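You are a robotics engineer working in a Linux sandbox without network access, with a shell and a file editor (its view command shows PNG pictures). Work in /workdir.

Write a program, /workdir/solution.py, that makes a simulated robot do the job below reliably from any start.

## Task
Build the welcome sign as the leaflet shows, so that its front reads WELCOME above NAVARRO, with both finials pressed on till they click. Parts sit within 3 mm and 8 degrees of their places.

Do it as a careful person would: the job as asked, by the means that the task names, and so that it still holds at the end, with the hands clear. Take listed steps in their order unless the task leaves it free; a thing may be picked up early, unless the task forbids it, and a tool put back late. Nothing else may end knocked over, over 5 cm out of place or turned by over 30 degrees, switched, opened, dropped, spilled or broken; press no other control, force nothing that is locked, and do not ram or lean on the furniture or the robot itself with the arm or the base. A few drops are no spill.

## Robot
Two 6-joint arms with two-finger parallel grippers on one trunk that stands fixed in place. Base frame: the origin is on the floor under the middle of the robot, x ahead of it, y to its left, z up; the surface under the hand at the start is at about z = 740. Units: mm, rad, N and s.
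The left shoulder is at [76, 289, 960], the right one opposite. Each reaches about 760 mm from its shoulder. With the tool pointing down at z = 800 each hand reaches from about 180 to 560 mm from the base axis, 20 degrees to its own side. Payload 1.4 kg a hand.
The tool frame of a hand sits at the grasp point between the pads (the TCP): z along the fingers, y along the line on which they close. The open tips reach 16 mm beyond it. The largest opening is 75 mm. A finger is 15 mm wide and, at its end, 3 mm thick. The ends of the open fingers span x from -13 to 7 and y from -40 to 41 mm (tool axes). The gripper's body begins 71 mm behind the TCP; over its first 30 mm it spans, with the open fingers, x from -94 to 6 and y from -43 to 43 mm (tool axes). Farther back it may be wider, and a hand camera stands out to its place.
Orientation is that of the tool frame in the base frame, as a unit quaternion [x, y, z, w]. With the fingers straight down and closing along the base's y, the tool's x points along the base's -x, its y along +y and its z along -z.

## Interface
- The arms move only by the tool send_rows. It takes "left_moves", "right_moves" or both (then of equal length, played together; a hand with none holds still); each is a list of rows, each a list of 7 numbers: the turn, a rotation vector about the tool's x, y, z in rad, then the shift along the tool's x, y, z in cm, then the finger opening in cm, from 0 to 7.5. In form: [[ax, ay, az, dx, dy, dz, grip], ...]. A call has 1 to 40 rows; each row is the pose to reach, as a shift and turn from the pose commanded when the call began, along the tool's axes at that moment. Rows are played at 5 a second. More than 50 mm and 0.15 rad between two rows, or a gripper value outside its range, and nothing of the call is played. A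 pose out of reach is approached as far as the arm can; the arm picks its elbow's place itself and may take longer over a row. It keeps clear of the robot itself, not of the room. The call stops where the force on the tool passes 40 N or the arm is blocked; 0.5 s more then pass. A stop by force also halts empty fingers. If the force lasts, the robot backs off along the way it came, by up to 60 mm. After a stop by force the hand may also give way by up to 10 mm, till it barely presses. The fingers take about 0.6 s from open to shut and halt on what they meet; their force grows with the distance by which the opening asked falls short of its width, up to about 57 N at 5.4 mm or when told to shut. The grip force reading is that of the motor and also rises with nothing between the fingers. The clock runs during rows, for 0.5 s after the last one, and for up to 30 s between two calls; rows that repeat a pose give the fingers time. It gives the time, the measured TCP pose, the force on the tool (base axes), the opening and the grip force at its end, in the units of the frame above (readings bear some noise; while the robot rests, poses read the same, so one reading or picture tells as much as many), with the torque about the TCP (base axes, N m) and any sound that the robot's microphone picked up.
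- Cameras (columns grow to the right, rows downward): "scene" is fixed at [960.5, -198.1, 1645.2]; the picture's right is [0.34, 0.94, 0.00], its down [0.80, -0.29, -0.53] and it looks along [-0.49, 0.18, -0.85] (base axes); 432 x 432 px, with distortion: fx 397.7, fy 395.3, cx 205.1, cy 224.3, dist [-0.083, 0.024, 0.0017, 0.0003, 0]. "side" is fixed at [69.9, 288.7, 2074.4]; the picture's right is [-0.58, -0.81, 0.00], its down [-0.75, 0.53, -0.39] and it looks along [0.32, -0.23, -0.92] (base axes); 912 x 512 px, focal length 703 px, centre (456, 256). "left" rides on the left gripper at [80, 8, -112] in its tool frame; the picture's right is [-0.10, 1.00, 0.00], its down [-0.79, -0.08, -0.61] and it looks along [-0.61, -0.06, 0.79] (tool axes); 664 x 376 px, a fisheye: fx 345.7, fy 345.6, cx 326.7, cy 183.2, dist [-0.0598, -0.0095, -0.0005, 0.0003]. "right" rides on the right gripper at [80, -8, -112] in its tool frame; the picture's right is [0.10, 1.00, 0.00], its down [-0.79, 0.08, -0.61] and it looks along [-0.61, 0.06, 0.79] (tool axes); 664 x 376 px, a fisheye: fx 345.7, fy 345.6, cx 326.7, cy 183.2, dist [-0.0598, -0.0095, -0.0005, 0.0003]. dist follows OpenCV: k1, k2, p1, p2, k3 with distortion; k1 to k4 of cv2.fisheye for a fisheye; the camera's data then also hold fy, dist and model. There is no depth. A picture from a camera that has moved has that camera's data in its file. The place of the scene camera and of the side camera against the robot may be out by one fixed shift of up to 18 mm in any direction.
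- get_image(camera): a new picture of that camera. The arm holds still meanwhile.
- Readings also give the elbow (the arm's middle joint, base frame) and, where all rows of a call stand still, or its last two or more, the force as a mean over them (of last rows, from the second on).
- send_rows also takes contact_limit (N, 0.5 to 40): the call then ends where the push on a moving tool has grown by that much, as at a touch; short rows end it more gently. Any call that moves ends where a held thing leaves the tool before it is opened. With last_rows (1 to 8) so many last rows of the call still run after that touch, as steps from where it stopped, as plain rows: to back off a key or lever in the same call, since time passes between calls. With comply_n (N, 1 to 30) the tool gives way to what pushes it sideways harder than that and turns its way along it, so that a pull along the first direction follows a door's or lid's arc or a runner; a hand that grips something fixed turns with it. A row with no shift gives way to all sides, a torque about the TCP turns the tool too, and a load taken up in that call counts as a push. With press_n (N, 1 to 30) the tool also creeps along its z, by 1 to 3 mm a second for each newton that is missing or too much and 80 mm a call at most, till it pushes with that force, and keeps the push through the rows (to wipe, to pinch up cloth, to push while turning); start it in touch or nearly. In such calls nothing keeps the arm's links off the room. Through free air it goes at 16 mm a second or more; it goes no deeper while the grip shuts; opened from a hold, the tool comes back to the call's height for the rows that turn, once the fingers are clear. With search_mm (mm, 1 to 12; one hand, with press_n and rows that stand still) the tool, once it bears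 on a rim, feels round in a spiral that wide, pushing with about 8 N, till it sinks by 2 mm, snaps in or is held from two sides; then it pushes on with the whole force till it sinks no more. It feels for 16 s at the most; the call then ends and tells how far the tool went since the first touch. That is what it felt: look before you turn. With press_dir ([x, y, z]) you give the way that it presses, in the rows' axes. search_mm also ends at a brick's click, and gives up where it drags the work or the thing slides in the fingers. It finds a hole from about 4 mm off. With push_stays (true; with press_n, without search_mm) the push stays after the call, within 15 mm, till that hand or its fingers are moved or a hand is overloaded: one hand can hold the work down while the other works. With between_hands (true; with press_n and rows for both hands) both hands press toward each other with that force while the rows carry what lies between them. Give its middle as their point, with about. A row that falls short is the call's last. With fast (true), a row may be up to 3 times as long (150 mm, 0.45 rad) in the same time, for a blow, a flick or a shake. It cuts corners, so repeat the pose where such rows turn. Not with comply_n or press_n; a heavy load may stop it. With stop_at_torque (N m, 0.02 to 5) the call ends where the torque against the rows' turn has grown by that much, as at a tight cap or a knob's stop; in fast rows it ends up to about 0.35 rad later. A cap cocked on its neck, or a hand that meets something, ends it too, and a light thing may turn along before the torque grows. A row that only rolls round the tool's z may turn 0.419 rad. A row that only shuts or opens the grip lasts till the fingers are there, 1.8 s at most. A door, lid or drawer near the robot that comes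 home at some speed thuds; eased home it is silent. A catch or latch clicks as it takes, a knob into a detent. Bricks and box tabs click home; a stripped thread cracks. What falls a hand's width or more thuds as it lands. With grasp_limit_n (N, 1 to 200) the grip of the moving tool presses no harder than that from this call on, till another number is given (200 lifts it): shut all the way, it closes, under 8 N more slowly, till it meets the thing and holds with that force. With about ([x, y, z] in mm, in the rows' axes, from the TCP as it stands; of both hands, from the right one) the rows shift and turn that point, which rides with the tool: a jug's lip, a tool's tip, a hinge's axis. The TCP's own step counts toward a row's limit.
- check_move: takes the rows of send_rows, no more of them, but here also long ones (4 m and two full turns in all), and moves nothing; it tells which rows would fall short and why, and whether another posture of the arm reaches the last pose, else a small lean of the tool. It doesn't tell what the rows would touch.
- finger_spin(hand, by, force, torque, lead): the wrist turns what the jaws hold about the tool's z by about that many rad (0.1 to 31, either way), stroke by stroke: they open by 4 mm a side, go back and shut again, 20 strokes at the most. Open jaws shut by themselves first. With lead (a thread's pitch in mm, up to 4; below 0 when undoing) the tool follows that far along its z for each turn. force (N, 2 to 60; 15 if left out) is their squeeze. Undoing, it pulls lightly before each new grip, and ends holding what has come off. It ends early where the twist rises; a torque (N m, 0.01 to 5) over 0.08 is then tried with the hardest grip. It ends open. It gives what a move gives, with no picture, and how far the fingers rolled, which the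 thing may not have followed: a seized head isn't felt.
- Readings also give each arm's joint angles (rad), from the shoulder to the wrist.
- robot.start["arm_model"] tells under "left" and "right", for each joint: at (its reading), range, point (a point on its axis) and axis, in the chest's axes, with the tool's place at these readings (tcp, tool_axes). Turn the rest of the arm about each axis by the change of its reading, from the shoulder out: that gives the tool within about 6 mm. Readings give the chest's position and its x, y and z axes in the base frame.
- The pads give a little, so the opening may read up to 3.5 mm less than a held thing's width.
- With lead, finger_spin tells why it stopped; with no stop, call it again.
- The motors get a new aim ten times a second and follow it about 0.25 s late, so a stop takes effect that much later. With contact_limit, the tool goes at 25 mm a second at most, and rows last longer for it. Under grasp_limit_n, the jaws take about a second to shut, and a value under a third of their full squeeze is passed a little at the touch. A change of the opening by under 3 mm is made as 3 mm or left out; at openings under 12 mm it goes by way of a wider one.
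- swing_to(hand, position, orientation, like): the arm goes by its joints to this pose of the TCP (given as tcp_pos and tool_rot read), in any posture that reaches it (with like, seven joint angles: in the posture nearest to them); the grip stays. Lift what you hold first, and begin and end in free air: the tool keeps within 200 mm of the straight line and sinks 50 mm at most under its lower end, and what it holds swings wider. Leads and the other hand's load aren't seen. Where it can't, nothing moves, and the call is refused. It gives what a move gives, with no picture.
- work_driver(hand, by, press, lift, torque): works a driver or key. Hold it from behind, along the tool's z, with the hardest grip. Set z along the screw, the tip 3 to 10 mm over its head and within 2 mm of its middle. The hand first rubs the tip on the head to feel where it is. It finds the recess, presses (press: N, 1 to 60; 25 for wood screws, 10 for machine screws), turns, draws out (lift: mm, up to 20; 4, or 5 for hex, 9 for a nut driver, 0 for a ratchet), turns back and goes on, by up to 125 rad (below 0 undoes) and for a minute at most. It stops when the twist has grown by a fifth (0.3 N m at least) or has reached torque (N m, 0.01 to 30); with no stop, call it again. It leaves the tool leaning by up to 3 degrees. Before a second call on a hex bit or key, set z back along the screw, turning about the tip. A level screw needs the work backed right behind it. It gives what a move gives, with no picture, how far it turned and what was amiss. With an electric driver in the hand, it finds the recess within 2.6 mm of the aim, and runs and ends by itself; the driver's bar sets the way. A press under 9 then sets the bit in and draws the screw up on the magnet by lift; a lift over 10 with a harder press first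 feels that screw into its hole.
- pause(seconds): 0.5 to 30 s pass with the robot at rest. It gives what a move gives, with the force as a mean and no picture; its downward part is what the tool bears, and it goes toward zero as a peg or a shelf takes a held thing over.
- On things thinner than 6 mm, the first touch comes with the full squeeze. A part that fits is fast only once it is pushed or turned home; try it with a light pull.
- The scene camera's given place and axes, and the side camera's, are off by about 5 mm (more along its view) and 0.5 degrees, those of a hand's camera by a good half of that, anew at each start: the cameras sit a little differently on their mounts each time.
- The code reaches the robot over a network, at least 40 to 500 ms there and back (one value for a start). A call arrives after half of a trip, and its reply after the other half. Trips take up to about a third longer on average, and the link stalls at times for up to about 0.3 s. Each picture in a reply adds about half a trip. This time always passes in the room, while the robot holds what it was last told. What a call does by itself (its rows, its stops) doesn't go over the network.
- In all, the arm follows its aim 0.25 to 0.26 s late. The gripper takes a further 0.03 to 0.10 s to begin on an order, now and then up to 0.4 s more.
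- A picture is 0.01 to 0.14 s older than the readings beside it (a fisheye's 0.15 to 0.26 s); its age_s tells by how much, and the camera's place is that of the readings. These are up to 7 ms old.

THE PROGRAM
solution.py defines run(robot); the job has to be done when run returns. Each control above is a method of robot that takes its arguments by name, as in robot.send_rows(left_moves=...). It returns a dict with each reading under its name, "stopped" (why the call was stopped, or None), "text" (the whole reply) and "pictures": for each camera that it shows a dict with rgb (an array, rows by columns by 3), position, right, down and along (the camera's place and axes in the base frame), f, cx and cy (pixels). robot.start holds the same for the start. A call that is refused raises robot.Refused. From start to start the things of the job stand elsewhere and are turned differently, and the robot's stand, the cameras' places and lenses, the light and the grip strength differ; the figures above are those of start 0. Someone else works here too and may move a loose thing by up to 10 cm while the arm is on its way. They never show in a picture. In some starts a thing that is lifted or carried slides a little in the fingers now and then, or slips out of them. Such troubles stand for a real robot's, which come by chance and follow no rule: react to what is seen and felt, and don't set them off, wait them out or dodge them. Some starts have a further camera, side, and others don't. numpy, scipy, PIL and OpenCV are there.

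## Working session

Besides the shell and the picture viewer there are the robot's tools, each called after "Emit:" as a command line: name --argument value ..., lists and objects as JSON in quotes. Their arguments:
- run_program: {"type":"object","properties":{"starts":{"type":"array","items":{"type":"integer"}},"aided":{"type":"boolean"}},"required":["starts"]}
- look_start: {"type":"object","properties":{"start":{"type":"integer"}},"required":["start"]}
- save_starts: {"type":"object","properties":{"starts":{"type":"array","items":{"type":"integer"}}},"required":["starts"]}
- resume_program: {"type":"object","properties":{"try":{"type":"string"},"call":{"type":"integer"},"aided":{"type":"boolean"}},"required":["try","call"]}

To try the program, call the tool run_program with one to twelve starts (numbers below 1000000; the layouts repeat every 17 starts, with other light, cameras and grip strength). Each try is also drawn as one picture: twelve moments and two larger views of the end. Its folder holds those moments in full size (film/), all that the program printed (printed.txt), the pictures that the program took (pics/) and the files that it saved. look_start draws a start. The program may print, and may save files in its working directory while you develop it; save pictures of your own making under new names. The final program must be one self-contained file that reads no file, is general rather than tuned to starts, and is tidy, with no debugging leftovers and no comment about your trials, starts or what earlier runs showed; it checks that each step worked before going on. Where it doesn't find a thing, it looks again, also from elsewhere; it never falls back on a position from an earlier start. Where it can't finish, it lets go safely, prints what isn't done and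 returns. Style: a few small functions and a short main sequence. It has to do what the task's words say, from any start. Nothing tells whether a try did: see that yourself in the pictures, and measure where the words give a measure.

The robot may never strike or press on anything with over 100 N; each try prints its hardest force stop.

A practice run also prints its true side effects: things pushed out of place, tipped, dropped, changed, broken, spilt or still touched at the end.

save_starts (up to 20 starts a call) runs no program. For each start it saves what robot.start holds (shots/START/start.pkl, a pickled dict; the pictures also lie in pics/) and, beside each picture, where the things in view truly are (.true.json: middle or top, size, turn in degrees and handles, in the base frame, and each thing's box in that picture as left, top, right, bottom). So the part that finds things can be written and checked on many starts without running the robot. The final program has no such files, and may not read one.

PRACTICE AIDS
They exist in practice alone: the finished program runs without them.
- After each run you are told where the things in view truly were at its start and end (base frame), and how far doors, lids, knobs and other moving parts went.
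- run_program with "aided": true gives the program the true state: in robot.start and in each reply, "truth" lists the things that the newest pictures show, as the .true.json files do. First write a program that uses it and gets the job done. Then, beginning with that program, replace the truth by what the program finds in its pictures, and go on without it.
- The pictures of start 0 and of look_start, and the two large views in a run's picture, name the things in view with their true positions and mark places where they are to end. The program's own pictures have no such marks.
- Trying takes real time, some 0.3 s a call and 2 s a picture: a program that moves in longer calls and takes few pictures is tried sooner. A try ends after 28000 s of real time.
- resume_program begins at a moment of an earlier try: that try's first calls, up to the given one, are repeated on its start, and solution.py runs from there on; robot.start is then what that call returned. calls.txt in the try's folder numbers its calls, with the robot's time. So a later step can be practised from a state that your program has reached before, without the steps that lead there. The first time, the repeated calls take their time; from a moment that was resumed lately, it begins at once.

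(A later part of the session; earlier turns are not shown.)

Emit:
run_program --starts '[17,18,19,20,21,22]'

```text
start 17: the program ran to its end; ended at 1088 s after 614 calls; force stops 0; side effects: none; picture: runs/029_start17/film.png
truly, at the start (base frame, mm): sign base middle [576.0, 4.0, 753.0], turned -97.0 degrees; sign post middle [619.0, 319.0, 808.0], turned -104.0 degrees; sign post middle [602.0, 251.0, 808.0], turned -104.0 degrees; letter rail middle [365.0, -38.0, 751.0], turned -82.0 degrees; letter block middle [603.0, -322.0, 763.0], turned -83.0 degrees; letter block middle [514.0, 339.0, 763.0], turned -91.0 degrees; letter block middle [373.0, -401.0, 763.0], turned -73.0 degrees; letter block middle [320.0, 264.0, 763.0], turned -58.0 degrees; letter block middle [454.0, -175.0, 763.0], turned -63.0 degrees; letter block middle [503.0, 218.0, 763.0], turned -69.0 degrees; letter block middle [463.0, -269.0, 763.0], turned -80.0 degrees; letter block middle [464.0, 428.0, 763.0], turned -89.0 degrees; letter block middle [513.0, -247.0, 763.0], turned -61.0 degrees; letter block middle [375.0, 314.0, 763.0], turned -112.0 degrees; letter block middle [495.0, 284.0, 763.0], turned -103.0 degrees; letter block middle [583.0, -238.0, 763.0], turned -108.0 degrees
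truly, at the end (base frame, mm): sign base middle [455.0, 0.0, 753.0], turned -80.0 degrees; sign post middle [711.0, 336.0, 752.0], turned 46.0 degrees; sign post middle [516.0, -142.0, 808.0], turned 100.0 degrees; letter rail middle [365.0, -38.0, 751.0], turned -82.0 degrees; letter block middle [603.0, -322.0, 763.0], turned -83.0 degrees; letter block middle [514.0, 339.0, 763.0], turned -91.0 degrees; letter block middle [373.0, -401.0, 763.0], turned -73.0 degrees; letter block middle [320.0, 264.0, 763.0], turned -58.0 degrees; letter block middle [442.0, -119.0, 777.0], turned -80.0 degrees; letter block middle [503.0, 218.0, 763.0], turned -69.0 degrees; letter block middle [463.0, -269.0, 763.0], turned -80.0 degrees; letter block middle [401.0, 106.0, 777.0], turned -81.0 degrees; letter block middle [421.0, -6.0, 777.0], turned -81.0 degrees; letter block middle [415.0, 31.0, 777.0], turned -80.0 degrees; letter block middle [408.0, 69.0, 777.0], turned -82.0 degrees; letter block middle [436.0, -81.0, 777.0], turned -80.0 degrees
[484 896s] TROUBLE no hand can bring the post to its place
[500 919s] TROUBLE no hand can bring the post to its place
[516 942s] TROUBLE no hand can bring the post to its place
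[532 965s] TROUBLE no hand can bring the post to its place
[548 988s] TROUBLE no hand can bring the post to its place
[564 1012s] TROUBLE no hand can bring the post to its place
[580 1035s] TROUBLE no hand can bring the post to its place
[596 1057s] TROUBLE no hand can bring the post to its place
[612 1080s] TROUBLE no hand can bring the post to its place
The sign is not done: no hand can bring the post to its place. Still to be put in: post, rail, finial, finial, letter W, letter E, letter L, letter C,

start 18: the program ran to its end; ended at 2744 s after 1313 calls; force stops 0; side effects: none; picture: runs/029_start18/film.png
truly, at the start (base frame, mm): sign base middle [529.0, 46.0, 753.0], turned -99.0 degrees; sign post middle [614.0, 416.0, 808.0], turned -90.0 degrees; sign post middle [614.0, 346.0, 808.0], turned -90.0 degrees; letter rail middle [382.0, 47.0, 751.0], turned -90.0 degrees; letter block middle [566.0, -339.0, 763.0], turned -112.0 degrees; letter block middle [530.0, 390.0, 763.0], turned -101.0 degrees; letter block middle [377.0, -264.0, 763.0], turned -71.0 degrees; letter block middle [405.0, 404.0, 763.0], turned -80.0 degrees; letter block middle [650.0, -85.0, 763.0], turned -64.0 degrees; letter block middle [618.0, 266.0, 763.0], turned -115.0 degrees; letter block middle [479.0, -226.0, 763.0], turned -105.0 degrees; letter block middle [484.0, 355.0, 763.0], turned -59.0 degrees; letter block middle [459.0, -300.0, 763.0], turned -62.0 degrees; letter block middle [320.0, 376.0, 763.0], turned -97.0 degrees; letter block middle [508.0, 272.0, 763.0], turned -93.0 degrees; letter block middle [649.0, -222.0, 763.0], turned -134.0 degrees
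truly, at the end (base frame, mm): sign base middle [392.0, 19.0, 753.0], turned -49.0 degrees; sign post middle [516.0, -72.0, 808.0], turned -139.0 degrees; sign post middle [319.0, 155.0, 808.0], turned 131.0 degrees; letter rail middle [417.0, 42.0, 843.0], turned -49.0 degrees; letter block middle [566.0, -339.0, 763.0], turned -112.0 degrees; letter block middle [530.0, 390.0, 763.0], turned -101.0 degrees; letter block middle [378.0, -265.0, 763.0], turned -70.0 degrees; letter block middle [405.0, 404.0, 763.0], turned -80.0 degrees; letter block middle [638.0, -78.0, 748.0], turned -145.0 degrees; letter block middle [618.0, 266.0, 763.0], turned -115.0 degrees; letter block middle [479.0, -226.0, 763.0], turned -105.0 degrees; letter block middle [292.0, 83.0, 777.0], turned -49.0 degrees; letter block middle [366.0, -3.0, 777.0], turned -49.0 degrees; letter block middle [342.0, 26.0, 777.0], turned -49.0 degrees; letter block middle [317.0, 55.0, 777.0], turned -49.0 degrees; letter block middle [416.0, -60.0, 777.0], turned -49.0 degrees
[965 2010s] TROUBLE the finial is not where it was
[1055 2211s] TROUBLE no hand can bring the finial to its place
[1095 2282s] TROUBLE no hand can bring the finial to its place
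[1139 2374s] TROUBLE the finial is not where it was
[1180 2451s] TROUBLE no hand can bring the finial to its place
[1224 2545s] TROUBLE the finial is not where it was
[1245 2594s] TROUBLE the finial is not where it was
[1290 2687s] TROUBLE the finial is not where it was
[1311 2736s] TROUBLE the finial is not where it was
The sign is not done: the finial is not where it was. Still to be put in: finial, letter W, letter E, letter L, letter C, letter O, letter M, letter E

start 19: the program ran to its end; ended at 1837 s after 818 calls; force stops 0; side effects: none; picture: runs/029_start19/film.png
truly, at the start (base frame, mm): sign base middle [505.0, 11.0, 753.0], turned -94.0 degrees; sign post middle [674.0, 288.0, 808.0], turned -66.0 degrees; sign post middle [703.0, 224.0, 808.0], turned -66.0 degrees; letter rail middle [375.0, 4.0, 751.0], turned -98.0 degrees; letter block middle [560.0, -369.0, 763.0], turned -114.0 degrees; letter block middle [505.0, 347.0, 763.0], turned -71.0 degrees; letter block middle [446.0, -428.0, 763.0], turned -63.0 degrees; letter block middle [402.0, 257.0, 763.0], turned -87.0 degrees; letter block middle [616.0, -173.0, 763.0], turned -83.0 degrees; letter block middle [485.0, 234.0, 763.0], turned -107.0 degrees; letter block middle [442.0, -274.0, 763.0], turned -107.0 degrees; letter block middle [578.0, 342.0, 763.0], turned -123.0 degrees; letter block middle [538.0, -226.0, 763.0], turned -61.0 degrees; letter block middle [324.0, 246.0, 763.0], turned -118.0 degrees; letter block middle [521.0, 292.0, 763.0], turned -61.0 degrees; letter block middle [444.0, -220.0, 763.0], turned -118.0 degrees
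truly, at the end (base frame, mm): sign base middle [442.0, 2.0, 753.0], turned -90.0 degrees; sign post middle [477.0, 152.0, 808.0], turned -90.0 degrees; sign post middle [475.0, -148.0, 808.0], turned -1.0 degrees; letter rail middle [476.0, 2.0, 843.0], turned -91.0 degrees; letter block middle [477.0, 116.0, 865.0], turned -90.0 degrees; letter block middle [477.0, 78.0, 865.0], turned -90.0 degrees; letter block middle [476.0, 41.0, 865.0], turned -91.0 degrees; letter block middle [476.0, 2.0, 865.0], turned -90.0 degrees; letter block middle [407.0, -112.0, 777.0], turned -90.0 degrees; letter block middle [476.0, -73.0, 865.0], turned -91.0 degrees; letter block middle [475.0, -111.0, 865.0], turned -90.0 degrees; letter block middle [409.0, 117.0, 777.0], turned -92.0 degrees; letter block middle [408.0, 3.0, 777.0], turned -92.0 degrees; letter block middle [408.0, 41.0, 777.0], turned -91.0 degrees; letter block middle [408.0, 79.0, 777.0], turned -92.0 degrees; letter block middle [407.0, -73.0, 777.0], turned -92.0 degrees
[142 253s] TROUBLE dev drop
[268 546s] TROUBLE the post is not where it was
[327 673s] TROUBLE the post is not where it was
[353 719s] TROUBLE dev drop
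[377 766s] TROUBLE the post is not where it was
[507 1090s] TROUBLE dev drop
[760 1706s] TROUBLE dev drop
[816 1831s]    reads letter E E 0.52
The sign is built.

start 20: the program ran to its end; ended at 305 s after 178 calls; force stops 0; side effects: none; picture: runs/029_start20/film.png
truly, at the start (base frame, mm): sign base middle [518.0, -51.0, 753.0], turned -94.0 degrees; sign post middle [567.0, 251.0, 808.0], turned -97.0 degrees; sign post middle [558.0, 182.0, 808.0], turned -97.0 degrees; letter rail middle [337.0, -97.0, 751.0], turned -102.0 degrees; letter block middle [583.0, -372.0, 763.0], turned -100.0 degrees; letter block middle [434.0, 279.0, 763.0], turned -109.0 degrees; letter block middle [330.0, -460.0, 763.0], turned -110.0 degrees; letter block middle [275.0, 141.0, 763.0], turned -55.0 degrees; letter block middle [428.0, -291.0, 763.0], turned -78.0 degrees; letter block middle [437.0, 197.0, 763.0], turned -86.0 degrees; letter block middle [258.0, -282.0, 763.0], turned -74.0 degrees; letter block middle [374.0, 379.0, 763.0], turned -117.0 degrees; letter block middle [398.0, -348.0, 763.0], turned -90.0 degrees; letter block middle [297.0, 307.0, 763.0], turned -105.0 degrees; letter block middle [485.0, 236.0, 763.0], turned -66.0 degrees; letter block middle [526.0, -309.0, 763.0], turned -122.0 degrees
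truly, at the end (base frame, mm): sign base middle [453.0, -39.0, 753.0], turned -90.0 degrees; sign post middle [567.0, 251.0, 808.0], turned -97.0 degrees; sign post middle [558.0, 182.0, 808.0], turned -97.0 degrees; letter rail middle [337.0, -97.0, 751.0], turned -102.0 degrees; letter block middle [583.0, -372.0, 763.0], turned -100.0 degrees; letter block middle [434.0, 279.0, 763.0], turned -109.0 degrees; letter block middle [330.0, -460.0, 763.0], turned -110.0 degrees; letter block middle [275.0, 141.0, 763.0], turned -55.0 degrees; letter block middle [428.0, -291.0, 763.0], turned -78.0 degrees; letter block middle [437.0, 197.0, 763.0], turned -86.0 degrees; letter block middle [258.0, -282.0, 763.0], turned -74.0 degrees; letter block middle [420.0, 75.0, 777.0], turned -92.0 degrees; letter block middle [358.0, -351.0, 748.0], turned -97.0 degrees; letter block middle [419.0, -1.0, 777.0], turned -90.0 degrees; letter block middle [419.0, 37.0, 777.0], turned -91.0 degrees; letter block middle [526.0, -309.0, 763.0], turned -122.0 degrees
[174 298s] TROUBLE dev drop
    ~~~~~~~~~~~~~~~~~^^^^^^
ValueError: list.remove(x): x not in list

start 21: the program ran to its end; ended at 2424 s after 1156 calls; force stops 0; side effects: none; picture: runs/029_start21/film.png
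truly, at the start (base frame, mm): sign base middle [425.0, -18.0, 753.0], turned -93.0 degrees; sign post middle [585.0, 338.0, 808.0], turned -86.0 degrees; sign post middle [590.0, 268.0, 808.0], turned -86.0 degrees; letter rail middle [297.0, -21.0, 751.0], turned -94.0 degrees; letter block middle [304.0, -343.0, 763.0], turned -89.0 degrees; letter block middle [485.0, 238.0, 763.0], turned -127.0 degrees; letter block middle [225.0, -257.0, 763.0], turned -74.0 degrees; letter block middle [380.0, 276.0, 763.0], turned -86.0 degrees; letter block middle [557.0, -255.0, 763.0], turned -88.0 degrees; letter block middle [440.0, 224.0, 763.0], turned -78.0 degrees; letter block middle [430.0, -245.0, 763.0], turned -109.0 degrees; letter block middle [426.0, 348.0, 763.0], turned -118.0 degrees; letter block middle [479.0, -278.0, 763.0], turned -80.0 degrees; letter block middle [271.0, 289.0, 763.0], turned -83.0 degrees; letter block middle [554.0, 184.0, 763.0], turned -67.0 degrees; letter block middle [445.0, -329.0, 763.0], turned -94.0 degrees
truly, at the end (base frame, mm): sign base middle [422.0, -19.0, 753.0], turned -93.0 degrees; sign post middle [463.0, 129.0, 808.0], turned -93.0 degrees; sign post middle [449.0, -170.0, 808.0], turned -93.0 degrees; letter rail middle [455.0, -20.0, 843.0], turned -93.0 degrees; letter block middle [461.0, 94.0, 865.0], turned -93.0 degrees; letter block middle [459.0, 56.0, 865.0], turned -93.0 degrees; letter block middle [225.0, -257.0, 763.0], turned -74.0 degrees; letter block middle [380.0, 276.0, 763.0], turned -86.0 degrees; letter block middle [383.0, -131.0, 777.0], turned -93.0 degrees; letter block middle [440.0, 224.0, 763.0], turned -78.0 degrees; letter block middle [430.0, -245.0, 763.0], turned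 -109.0 degrees; letter block middle [394.0, 96.0, 777.0], turned -93.0 degrees; letter block middle [388.0, -17.0, 777.0], turned -93.0 degrees; letter block middle [390.0, 21.0, 777.0], turned -93.0 degrees; letter block middle [392.0, 59.0, 777.0], turned -93.0 degrees; letter block middle [385.0, -93.0, 777.0], turned -93.0 degrees
[589 1288s] TROUBLE the finial is not where it was
[668 1463s] TROUBLE no hand can bring the finial to its place
[708 1546s] TROUBLE the finial is not where it was
[745 1615s] TROUBLE no hand can bring the finial to its place
[937 1940s] TROUBLE no hand can bring the finial to its place
[1035 2125s] TROUBLE the fingers closed to 0 mm on the finial
[1039 2134s] TROUBLE no hand can bring the finial to its place
[1066 2198s] TROUBLE the finial cannot be set down there as it is held
[1154 2417s] TROUBLE the right arm fell short of its goal
The sign is not done: the right arm fell short of its goal. Still to be put in: letter L, letter C, letter O, letter M, letter E.

start 22: the program ran to its end; ended at 1465 s after 656 calls; force stops 0; side effects: none; picture: runs/029_start22/film.png
truly, at the start (base frame, mm): sign base middle [559.0, 114.0, 753.0], turned -92.0 degrees; sign post middle [758.0, 407.0, 808.0], turned -61.0 degrees; sign post middle [792.0, 346.0, 808.0], turned -61.0 degrees; letter rail middle [418.0, 37.0, 751.0], turned -74.0 degrees; letter block middle [529.0, -286.0, 763.0], turned -56.0 degrees; letter block middle [611.0, 392.0, 763.0], turned -78.0 degrees; letter block middle [531.0, -341.0, 763.0], turned -105.0 degrees; letter block middle [469.0, 286.0, 763.0], turned -94.0 degrees; letter block middle [532.0, -153.0, 763.0], turned -78.0 degrees; letter block middle [663.0, 295.0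, 763.0], turned -75.0 degrees; letter block middle [443.0, -182.0, 763.0], turned -103.0 degrees; letter block middle [452.0, 422.0, 763.0], turned -90.0 degrees; letter block middle [450.0, -237.0, 763.0], turned -76.0 degrees; letter block middle [480.0, 476.0, 763.0], turned -81.0 degrees; letter block middle [444.0, 363.0, 763.0], turned -85.0 degrees; letter block middle [654.0, -155.0, 763.0], turned -126.0 degrees
truly, at the end (base frame, mm): sign base middle [449.0, 44.0, 753.0], turned -95.0 degrees; sign post middle [471.0, -108.0, 808.0], turned 174.0 degrees; sign post middle [496.0, 191.0, 808.0], turned -96.0 degrees; letter rail middle [483.0, 42.0, 843.0], turned -95.0 degrees; letter block middle [529.0, -286.0, 763.0], turned -56.0 degrees; letter block middle [611.0, 392.0, 763.0], turned -78.0 degrees; letter block middle [531.0, -341.0, 763.0], turned -105.0 degrees; letter block middle [472.0, 288.0, 763.0], turned -88.0 degrees; letter block middle [406.0, -67.0, 777.0], turned -95.0 degrees; letter block middle [663.0, 295.0, 763.0], turned -75.0 degrees; letter block middle [443.0, -182.0, 763.0], turned -103.0 degrees; letter block middle [425.0, 161.0, 777.0], turned -96.0 degrees; letter block middle [416.0, 47.0, 777.0], turned -95.0 degrees; letter block middle [419.0, 85.0, 777.0], turned -95.0 degrees; letter block middle [422.0, 122.0, 777.0], turned -95.0 degrees; letter block middle [409.0, -28.0, 777.0], turned -95.0 degrees
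[626 1392s] TROUBLE the finial cannot be set down there as it is held
[629 1402s] TROUBLE the finial cannot be set down there as it is held
[632 1411s] TROUBLE the finial cannot be set down there as it is held
[635 1415s] TROUBLE the finial cannot be set down there as it is held
[638 1422s] TROUBLE the finial cannot be set down there as it is held
[641 1429s] TROUBLE the finial cannot be set down there as it is held
[644 1434s] TROUBLE the finial cannot be set down there as it is held
The sign is not done: the finial cannot be set down there as it is held. Still to be put in: finial, letter W, letter E, letter L, letter C, letter O,
[649 1448s]    sunk 2.66
[650 1451s]    sunk -0.28
```

```bash
cd /workdir; for s in 18; do grep -n "TROUBLE\|DEV\|found\|stopped" runs/029_start$s/log.txt | sed -n '19,75p' | cut -c1-150; done; tail -22 runs/029_start20/log.txt | cut -c1-150
```

```text
39:[80 111s] found post [617.8 413.9 749.3]/-90.7/0.4 2.50
41:[80 111s] found post [619.6 345.9 749.4]/-89.9/0.2 2.43
138:[190 362s] found letter [ 564.5 -343.2  739.7]/-114.0/0.3 2.46
167:[214 428s] TROUBLE the letter R is not where it was
171:[232 458s] found letter [ 649.8 -225.5  736.8]/-133.9/1.4 2.58
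177:[235 467s] TROUBLE the letter R is not where it was
181:[253 497s] found letter [ 651.2 -225.4  736.8]/-133.7/1.0 2.67
187:[256 506s] TROUBLE the letter R is not where it was
191:[274 536s] found letter [ 651.2 -225.3  736.7]/-133.9/1.1 2.64
197:[277 545s] TROUBLE the letter R is not where it was
201:[295 575s] found letter [ 651.5 -226.6  737.2]/-134.2/1.0 2.57
211:[306 596s] DEV DROP letter R [ 604.2 -241.7  748.3]/-114.6/0.0
212:[307 598s] TROUBLE dev drop
222:[323 638s] TROUBLE the letter R is not where it was
225:[341 669s] found letter [ 592.9 -248.7  739.9]/-156.8/0.1 2.29
232:[345 682s] TROUBLE the letter R is not where it was
235:[363 713s] found letter [ 593.3 -248.8  739.9]/-156.4/0.2 2.37
260:[396 780s] found letter [ 461.2 -369.3  739.8]/-101.8/0.4 2.64
269:[406] send_rows stopped=None {'heard': 'thud'}
270:[406 804s] DEV DROP letter O [538.8 -66.5 832.7]/-78.1/5.1
271:[407 806s] TROUBLE dev drop
276:[427 840s] found letter [626.5 -63.5 747.9]/-145.1/90.0 2.14
313:[468 944s] DEV DROP post [ 501.8 -128.6  791.2]/-86.0/15.3
314:[469 945s] TROUBLE dev drop
319:[489 977s] found post [ 460.9 -190.3  751.8]/-62.7/90.0 2.37
399:[579 1220s] DEV DROP rail [489.6  20.9 894.8]/-87.2/1.0
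400:[580 1221s] TROUBLE dev drop
405:[598 1245s] found rail [530.1  11.6 791.4]/-87.5/90.8 1.72
413:[603 1271s] TROUBLE the rail is not where it was
443:[871 1804s] found rail [421.1  39.5 854.6]/-49.6/0.2 0.97
487:[919 1929s] DEV DROP finial [323.8 146.8 885.6]/-52.3/0.9
488:[920 1931s] TROUBLE dev drop
496:[962 2001s] found finial [286.2 129.1 766. ]/-99.9/0.0 0.53
502:[965 2010s] TROUBLE the finial is not where it was
511:[1011 2088s] found finial [276.5 125.8 778.2]/-99.9/90.0 1.41
550:[1052] send_rows stopped=None {'heard': 'snap'}
554:[1055 2211s] TROUBLE no hand can bring the finial to its place
562:[1095 2282s] found finial [277.  125.3 778.2]/-98.9/90.0 1.40
565:[1095 2282s] TROUBLE no hand can bring the finial to its place
572:[1135 2358s] found finial [295.  127.7 766. ]/-89.9/0.0 0.55
578:[1139 2374s] TROUBLE the finial is not where it was
585:[1180 2451s] found finial [276.9 125.7 778.2]/-100.4/90.0 1.44
588:[1180 2451s] TROUBLE no hand can bring the finial to its place
595:[1220 2529s] found finial [289.  125.5 766. ]/-170.4/0.0 0.55
601:[1224 2545s] TROUBLE the finial is not where it was
604:[1241 2578s] found finial [293.5 127.9 766. ]/-100.0/0.0 0.52
610:[1245 2594s] TROUBLE the finial is not where it was
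617:[1286 2671s] found finial [292.2 125.1 766. ]/-170.0/0.0 0.53
623:[1290 2687s] TROUBLE the finial is not where it was
626:[1307 2720s] found finial [293.5 128.1 766. ]/-179.9/0.0 0.52
632:[1311 2736s] TROUBLE the finial is not where it was
[170 294s]    gripped 31.10 [1.83 0.6  0.97 0.11 0.23 0.07]
[172 295s]    sight letter A [ 0.37  0.5  -0.1  -0.34 -0.04  0.09] 0.53 47
[173 297s] DEV DROP letter A [ 387.4 -349.3  775.3]/-89.5/0.8
[174 298s] TROUBLE dev drop
[174 298s] lost letter A [ 387.7 -349.5  775.4]/-89.5/0.8
Traceback (most recent call last):
  File "/workdir/dev/harness.py", line 61, in quiet
    try: f(*a)
         ~^^^^
  File "/workdir/dev/sign.py", line 1928, in run
    assemble(scene)
    ~~~~~~~~^^^^^^^
  File "/workdir/dev/sign.py", line 1898, in assemble
    free_hands(scene)
    ~~~~~~~~~~^^^^^^^
  File "/workdir/dev/sign.py", line 1884, in free_hands
    scene.forget(arm.held)
    ~~~~~~~~~~~~^^^^^^^^^^
  File "/workdir/dev/sign.py", line 1168, in forget
    self.parts.remove(part)
    ~~~~~~~~~~~~~~~~~^^^^^^
ValueError: list.remove(x): x not in list
```

View /workdir/runs/029_start18/film.png

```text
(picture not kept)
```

```bash
cd /workdir; ls; ls runs; wc -l src/*
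```

```text
dev
pics
runs
shots
solution.py
src
start0
tmp
002_start0
003_start0
004_start2
004_start8
005_start11
005_start8
006_start11
006_start8
007_start11
007_start8
008_start11
009_start11
010_start11
011_start11
012_start8
013_start0
013_start1
013_start3
013_start4
013_start5
013_start6
014_start4
015_start4
016_start0
016_start4
017_start4
018_start4
019_start4
020_start4
021_start4
022_start4
023_start4
024_start0
024_start1
024_start2
024_start3
024_start5
024_start6
025_start10
025_start12
025_start3
025_start6
025_start7
025_start9
026_start7
027_start7
028_start13
028_start14
028_start15
028_start16
028_start7
028_start8
029_start17
029_start18
029_start19
029_start20
029_start21
029_start22
  148 src/10_geometry.py
  216 src/20_parts.py
  220 src/30_vision.py
   39 src/33_read.py
  166 src/35_find.py
  169 src/40_arm.py
   97 src/45_calibrate.py
  246 src/50_scene.py
  196 src/60_plan.py
  283 src/70_moves.py
  136 src/80_main.py
 1916 total
```

```bash
cd /workdir; cat src/50_scene.py src/80_main.py
```

```text
# ---------------------------------------------------------------- the scene

ROWS = "NAVARRO", "WELCOME"


def row(word, host, y):
    return [(BLOCK, letter, host, shift(PITCH * (i - 3), y, -SLOT_DEPTH)) for i, letter in enumerate(word)]


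STEPS = (  # in the leaflet's order: the part, its letter, what it goes into, and where
    row(ROWS[0], BASE, -ROW_Y) + [(POST, "", BASE, shift(x, ROW_Y, -TENON)) for x in (POST_X, -POST_X)]
    + [(RAIL, "", BASE, shift(0, ROW_Y, SHOULDER - TENON + 22))] + [(FINIAL, "", RAIL, shift(x)) for x in (-POST_X, POST_X)]
    + row(ROWS[1], RAIL, 0))


def steps_left(scene):
    return [(shape, letter, host, local) for shape, letter, host, local in STEPS if not any(
        part.host and part.host.shape is host and np.linalg.norm(part.local[:3, 3] - local[:3, 3]) < 10
        for part in scene.all(shape) if part.host not in scene.arms)]


@functools.lru_cache(maxsize=None)
def hand_points(opening):
    """Points on the fingers and the gripper's body, in the tool frame."""
    z, back, thick = np.array(FINGER[::-1]).T
    rings = [(x, side * (opening / 2 + y), at) for at in (16, 8, 0, -8, -16, -26, -38, -50, -62)
             for x in np.linspace(min(np.interp(at, z, back), -11), 6.5, 4)
             for y in (0, np.interp(at, z, thick)) for side in (-1, 1)]
    return np.vstack([rings, skin(np.array([-44, 0, -110]), np.array([53, 50, 41]), 18)])


def hand_corners(opening):
    """The fingertips, and the gripper's body with some room to spare."""
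    return np.vstack([skin([-2, 0, 16], np.array([9, opening / 2 + 2, 0]), 99), skin([-44, 0, -110], np.array([56, 53, 44]), 199)])


CAMERA_POINTS, CAMERA_CORNERS = (skin([0, 2, -9], np.array([20, 19, 16]), gap) for gap in (12, 99))


def on_map(chart, points):
    """A map's values under the points."""
    return chart[np.clip(np.int32((points[..., 1] - MAP_Y[0]) / CELL), 0, len(MAP_Y) - 1),
                 np.clip(np.int32((points[..., 0] - MAP_X[0]) / CELL), 0, len(MAP_X) - 1)]


def depth_in(mask):
    """How far each place lies inside the mask, in mm; below 0 outside it."""
    inside, outside = (cv2.distanceTransform(np.uint8(m), cv2.DIST_L2, 5) for m in (mask, ~mask))
    return np.clip(inside - outside, -200, 200) * CELL


class Scene:
    """The arms, the table and the parts on it."""

    def __init__(self, arms, base):
        self.arms, self.base = arms, Part(BASE, base)
        self.parts, self.last_seen, self.tried, self.finished = [self.base], None, [], False
        self.from_edge = self.from_leaflet = self.area = None

    def chart(self, views):
        """Maps the table's top, and the leaflet that stands on it."""
        green = cv2.morphologyEx(np.uint8(column_map(views, GREEN, [0]) > 0.5), cv2.MORPH_OPEN, np.ones((5, 5)))
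        outline = max(cv2.findContours(green, cv2.RETR_EXTERNAL, cv2.CHAIN_APPROX_SIMPLE)[0], key=cv2.contourArea)
        table = cv2.fillConvexPoly(np.zeros_like(green), cv2.convexHull(outline), 1) > 0
        paper = table & (green == 0) & (cv2.blur(column_map(views, WHITE, [0]), (31, 31)) > 0.33)
        self.from_edge = depth_in(table)
        self.from_leaflet = -depth_in((green == 0) & (depth_in(depth_in(paper) > 35) > -52))
        reach = np.min([from_point((60, 300 * arm_side)) for arm_side in (-1, 1)], axis=0)
        self.area = np.float32((self.from_edge > 14) & (self.from_leaflet > 12) & (reach < 800) & (np.abs(MAP_Y) < 620)[:, None])

    def nearer_arm(self, point):
        return self.arms[int(point[1] < 0)]

    def all(self, shape):
        return [part for part in self.parts if part.shape is shape]

    def others(self, *parts):
        return [part for part in self.parts if part not in parts]

    def incomplete(self):
        return [shape.name for shape in STOCK if shape is not HOLDER and lacking(self.parts, shape)]

    def empty_seats(self):
        return [(shape, host.pose @ local) for shape, _, kind, local in steps_left(self) for host in self.all(kind)]

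    def name_letters(self):
        """Shares out the sign's letters among the blocks so that their scores agree best."""
        blocks, letters = self.all(BLOCK), "".join(ROWS)
        scores = [[block.scores[list(GLYPHS).index(letter)] for letter in letters] for block in blocks]
        for block, letter in zip(*linear_sum_assignment(np.reshape(scores, (-1, len(letters))), maximize=True)):
            blocks[block].letter = letters[letter]

    def forget(self, part):
        log("lost", part, part.pose)
        self.last_seen = part.middle
        if part.host in self.arms:
            part.host.held = None
        for other in self.parts:
            if other.host is part:
                other.put(other.pose)
        self.parts.remove(part)

    def review(self, view):
        """Forgets the loose parts that are gone from their places."""
        for part in self.others(self.base):
            if not part.host and cover(view, part, self.others(part)) < 0.3:
                self.forget(part)

    def room(self, points, ignore=()):
        """How far the nearest of the points is from the table, the leaflet and the parts."""
        height = points[:, 2] - TABLE
        room = height.min() + 4
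        if self.from_leaflet is not None:
            room = min(room, (on_map(self.from_leaflet, points) + 0.25 * height).min())
        low, high = points.min(0) - 30, points.max(0) + 30
        for part in self.others(*ignore):
            reach = np.linalg.norm(part.shape.solids[0].half) + 40
            if (low - reach < part.middle).all() and (part.middle < high + reach).all():
                room = min(room, distances(points, part).min())
        return room

    def room_for_hand(self, arm, tool, opening, ignore=()):
        points = np.vstack([hand_points(round(opening)), apply(arm.mount, CAMERA_POINTS)])
        if arm.held:
            points, ignore = np.vstack([points, apply(arm.held.local, arm.held.shape.points)]), (*ignore, arm.held)
        return self.room(apply(tool, points), ignore)


def way_over(arm, goal, height):
    """Joint angles, row by row, that take the tool up to a height, across, and down to the goal."""
    stops = [arm.goal, *(shift(z=max(height - M[2, 3], 0)) @ M for M in (arm.goal, goal)), goal]
    corners = np.array([arm.joints(stop) for stop in stops])
    lengths = [max(np.linalg.norm(a[:3, 3] - b[:3, 3]) / pace, np.abs(qa - qb).max() / 7) + 1e-3
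               for a, b, qa, qb, pace in zip(stops, stops[1:], corners, corners[1:], (25, 42, 25))]
    along = eased(int(1.5 * sum(lengths)) + 1) * sum(lengths)
    return np.array([np.interp(along, np.cumsum([0] + lengths), joint) for joint in corners.T]).T


def travel(scene, arm, goal):
    """Takes the hand to a pose by the lowest way that clears everything, with the other hand at rest."""
    for other in scene.arms:
        if other is not arm and goal is not arm.rest and other.goal is not other.rest:
            travel(scene, other, other.rest)
    opening = arm.opening if arm.held else max(arm.opening, arm.grip)
    ends = [(M[:3, 3], scene.room_for_hand(arm, M, opening) - 3) for M in (arm.goal, goal)]
    best = (-np.inf, None)
    for height in np.arange(min(arm.goal[2, 3], goal[2, 3]), 1060, 25):
        angles = way_over(arm, goal, height)
        tools = [arm.tool_at(q) for q in np.vstack([angles, (angles[1:] + angles[:-1]) / 2])]
        spare = min(scene.room_for_hand(arm, tool, opening)
                    - min(20, *(room + 0.4 * np.linalg.norm(tool[:3, 3] - end) for end, room in ends)) for tool in tools)
        spare = min(spare, 3 * (arm.from_robot(angles).min() - min(arm.from_robot(angles[[0, -1]]).min() - 1, 8)))
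        best = max(best, (spare, angles), key=lambda option: option[0])
        if spare >= 0:
            break
    arm.goal = goal
    arm.play([*best[1], best[1][-1]])


def bearing(arm, point):
    """The direction of a point from the arm's shoulder, in degrees."""
    return np.degrees(np.arctan2(point[1] - 300 * arm.side, point[0] - 60))


def outlook(scene, arm, point, swerve, height):
    """A tool pose from which the camera looks down on a point as steeply as it can, or None."""
    yaw = bearing(arm, point) + swerve
    for outward, rise, lean in itertools.product((0, 30, 60, 100), (0, 35, 70), range(-22, 45, 4)):
        near, far = (looking_at(arm, point + [outward, 0, 0], yaw, lean, distance) for distance in (0, 1))
        goal = near + (far - near) * (height + rise - near[2, 3]) / (far - near)[2, 3]
        if arm.leeway(goal) > 5 and scene.room_for_hand(arm, goal, OPEN) > 20:
            return goal


def look_at(scene, arm, points, swerves=(0,), above=165):
    """Views of these points, each from these sides, with the fingers wide open unless they hold something."""
    views, arm.grip = [], 0 if arm.held else OPEN
    for point, swerve in itertools.product(points, swerves):
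        goal = outlook(scene, arm, point, swerve, point[2] + above)
        if goal is not None:
            travel(scene, arm, goal)
            views.append(arm.look())
    return views


def look_everywhere(scene, scatter):
    grid = np.array([(350, -190), (350, -50), (330, 130), (210, 110), (210, -50), (210, -190), (20, -120)])
    views = []
    for arm in scene.arms:
        points = np.c_[(grid + DICE.uniform(-scatter, scatter, grid.shape)) * [-arm.side, 1], np.full(len(grid), -16)]
        views += look_at(scene, arm, apply(scene.base.pose, points), [DICE.uniform(-scatter, scatter) / 2])
    return views


def look_around(scene, point):
    points = np.array([(0, 0, 0), (-50, 80, 0), (70, 0, 0), (-50, -80, 0)]) + [*point[:2], TABLE + 10]
    return look_at(scene, scene.nearer_arm(point), points)


def locate_base(scene, views):
    others = scene.others(scene.base)
    for view in best_views(views, BASE, scene.base.pose)[:3]:
        fit = Fit([view], BASE, scene.base.pose, (5, 5, 2, 0.4, 0.4, 2), others)
        fit = fit if fit.good(0.65, 120) else find_base(view, (5, 5, 2, 0.4, 0.4, 2), others)
        if fit and fit.good(0.65, 120):
            return scene.base.put(level(fit.pose, TABLE + 26))


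def look_into(scene, spot, swerve):
    """Looks closely at a place where a part may be: standing, fallen or propped up, on the table, on the base or in its seat."""
    log("stray", spot)
    views = look_at(scene, scene.nearer_arm(spot), [spot], np.array([-25, 0, 25]) + swerve, 100)
    groups = [(shape, [where]) for shape, where in scene.empty_seats() if np.linalg.norm(where[:3, 3] - spot) < 150]
    for floor, area in ((0, ~over(scene.base, -12)), (26, over(scene.base, 12))):
        if (area & (from_point(spot) < 60)).any():
            groups += guesses_for(views, scene.parts, scene.area * area * (from_point(spot) < 170), STANDING + FALLEN, floor)
    seen = list(sightings(views, scene.parts, groups))
    if all(part.support < 2.2 for part in seen):
        seen += sightings(views, scene.parts, groups, PROPPED)
    admit(scene.parts, sorted(seen, key=lambda part: -part.support))


def survey(scene):
    """Looks for the parts whose places are not known, until all are found. One that got lost is looked at closely."""
    for attempt in range(5):
        if not scene.incomplete():
            break
        lost, swerve = scene.last_seen is not None, DICE.uniform(-10, 10) * attempt
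        views = look_around(scene, scene.last_seen) if lost and attempt == 0 else look_everywhere(scene, 15 * attempt)
        if scene.area is None:
            scene.chart(views)
        locate_base(scene, views)
        for view in views:
            scene.review(view)
        area = scene.area.copy()
        admit(scene.parts, sightings(views, scene.parts, guesses_for(views, scene.parts, area, LARGE if lost else STANDING)))
        for _ in range(6):
            spot = stray(views, scene.parts, area)
            if spot is not None:
                look_into(scene, spot, swerve)
                area[from_point(spot) < 45] = 0
        if lost and scene.incomplete():
            look_into(scene, scene.last_seen, swerve)
    if scene.incomplete():
        raise Stuck("could not find every " + " and ".join(scene.incomplete()))
    scene.name_letters()
# ---------------------------------------------------------------- the job

PATIENCE = 20  # so many steps may go wrong before the job is given up


def draw_base_near(scene):
    """Takes one step toward having the base within easy reach; False if there is none to take."""
    passed = base_move(scene)
    for part in in_the_way(scene, passed):
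        route = route_aside(scene, part, passed)
        if route:
            relocate(scene, route)
            return True
    route = Route(scene, scene.base, passed[-1].pose) if passed and not in_the_way(scene, passed) else None
    if route:
        draw_base(scene, route)
    return bool(route)


def sits_at(part, seat):
    """Whether a loose part has come to sit in this seat."""
    misses = [step_of(inv(seat) @ part.pose @ turned) for turned in part.shape.turns]
    return any(np.linalg.norm(miss[:2]) < 6 and abs(miss[2]) < 4 and np.linalg.norm(miss[3:]) < 10 for miss in misses)


def advance(scene):
    """Makes the next move of the assembly."""
    if len(steps_left(scene)) == len(STEPS) and draw_base_near(scene):
        return
    for finial in scene.all(FINIAL):
        if finial.host and not finial.clicked:
            return press_home(scene, finial)
    if not steps_left(scene):
        return inspect(scene)
    shape, letter, host, local = steps_left(scene)[0]
    host = scene.all(host)[0]
    loose = sorted((part for part in scene.all(shape) if part.letter == letter and not part.host), key=lambda part: -part.middle[1])
    for part in loose:
        if sits_at(part, host.pose @ local):
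            return part.put(host.pose @ local, host)
    route = route_to(scene, loose, host.pose @ local)
    if not route:
        return make_room(scene, loose[0])
    if not route.arrives:
        return relocate(scene, route)
    pick_up(scene, route)
    seat(scene, route.arm, host, local, inv(host.pose @ local) @ route.end)


def make_room(scene, part):
    """Moves a neighbour away from a part that no hand can take; if that cannot be, the part is looked for anew."""
    loose = [other for other in scene.others(part, scene.base) if not other.host and other.shape is not HOLDER]
    gaps = {other: distances(apply(part.pose, part.shape.points), other).min() for other in loose}
    for other in sorted((other for other in loose if gaps[other] < 60), key=gaps.get):
        route = route_aside(scene, other, [Part(BASE, level(part.pose, TABLE))])
        if route:
            return relocate(scene, route)
    scene.forget(part)
    raise Trouble(f"no hand can bring the {part} to its place")


def inspect(scene):
    """Looks at both rows from the front, and raises Trouble unless each letter stands in its slot and reads right."""
    for host, y in ((scene.base, -ROW_Y), (scene.all(RAIL)[0], 0)):
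        middle = apply(host.pose, [0, y, 15])
        arm = scene.nearer_arm(middle)
        goals = [looking_at(arm, middle, heading(scene.base.pose) + 90, lean, DICE.uniform(220, 250)) for lean in range(25, 50, 5)]
        arm.grip = OPEN
        travel(scene, arm, next((goal for goal in goals if arm.leeway(goal) > 5), goals[-1]))
        view = arm.look()
        for block in (block for block in scene.all(BLOCK) if block.host is host):
            check_seat(scene, view, block, 3)
            scores = letter_scores(view, block.pose, scene.others(block))
            log("   reads", block, list(GLYPHS)[scores.argmax()], scores.max())
            if scores[list(GLYPHS).index(block.letter)] < scores.max() - 0.2:
                raise Stuck(f"the {block} does not read right")
    scene.finished = True


def free_hands(scene):
    """Frees the hands after a step that went wrong. A part that is still gripped is set down on the table."""
    for arm in scene.arms:
        if arm.held is scene.base:
            arm.held = scene.base.put(scene.base.pose)
        if arm.held and arm.opening < EMPTY:
            scene.forget(arm.held)
        if arm.held:
            arm.move(shift(z=30) @ arm.goal, 12)
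            put_down(scene, arm, place_for_held(scene, arm))
        if arm.grip == 0 or scene.room_for_hand(arm, arm.goal, arm.opening) < 10:
            open_and_rise(arm)


def assemble(scene):
    """Works through the steps. After one that went wrong, the hands are freed and the base is located anew."""
    troubles, shaken = 0, False
    while not scene.finished:
        try:
            if shaken:
                free_hands(scene)
                locate_base(scene, look_at(scene, scene.nearer_arm(scene.base.middle), [scene.base.middle]))
            shaken = False
            survey(scene)
            advance(scene)
            scene.tried.clear()
        except Trouble as trouble:
            log("TROUBLE", trouble)
            troubles, shaken = troubles + 1, True
            if troubles > PATIENCE:
                raise Stuck(trouble) from trouble


def clear_away(scene):
    """Empties both hands and takes them away from the sign."""
    for _ in range(3):
        with contextlib.suppress(Trouble):
            free_hands(scene)
            for arm in scene.arms:
                travel(scene, arm, arm.rest)
            return


def run(robot):
    arms = [Arm(robot, "left", 1), Arm(robot, "right", -1)]
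    try:
        scene = Scene(arms, calibrate(arms))
    except Trouble as trouble:
        return print(f"The sign is not begun: {trouble}.")
    try:
        assemble(scene)
        print("The sign is built.")
    except Stuck as reason:
        left = [f"{shape.name} {letter}".strip() for shape, letter, _, _ in steps_left(scene)]
        print(f"The sign is not done: {reason}. Still to be put in: {', '.join(left) or 'nothing'}.")
    finally:
        clear_away(scene)
```

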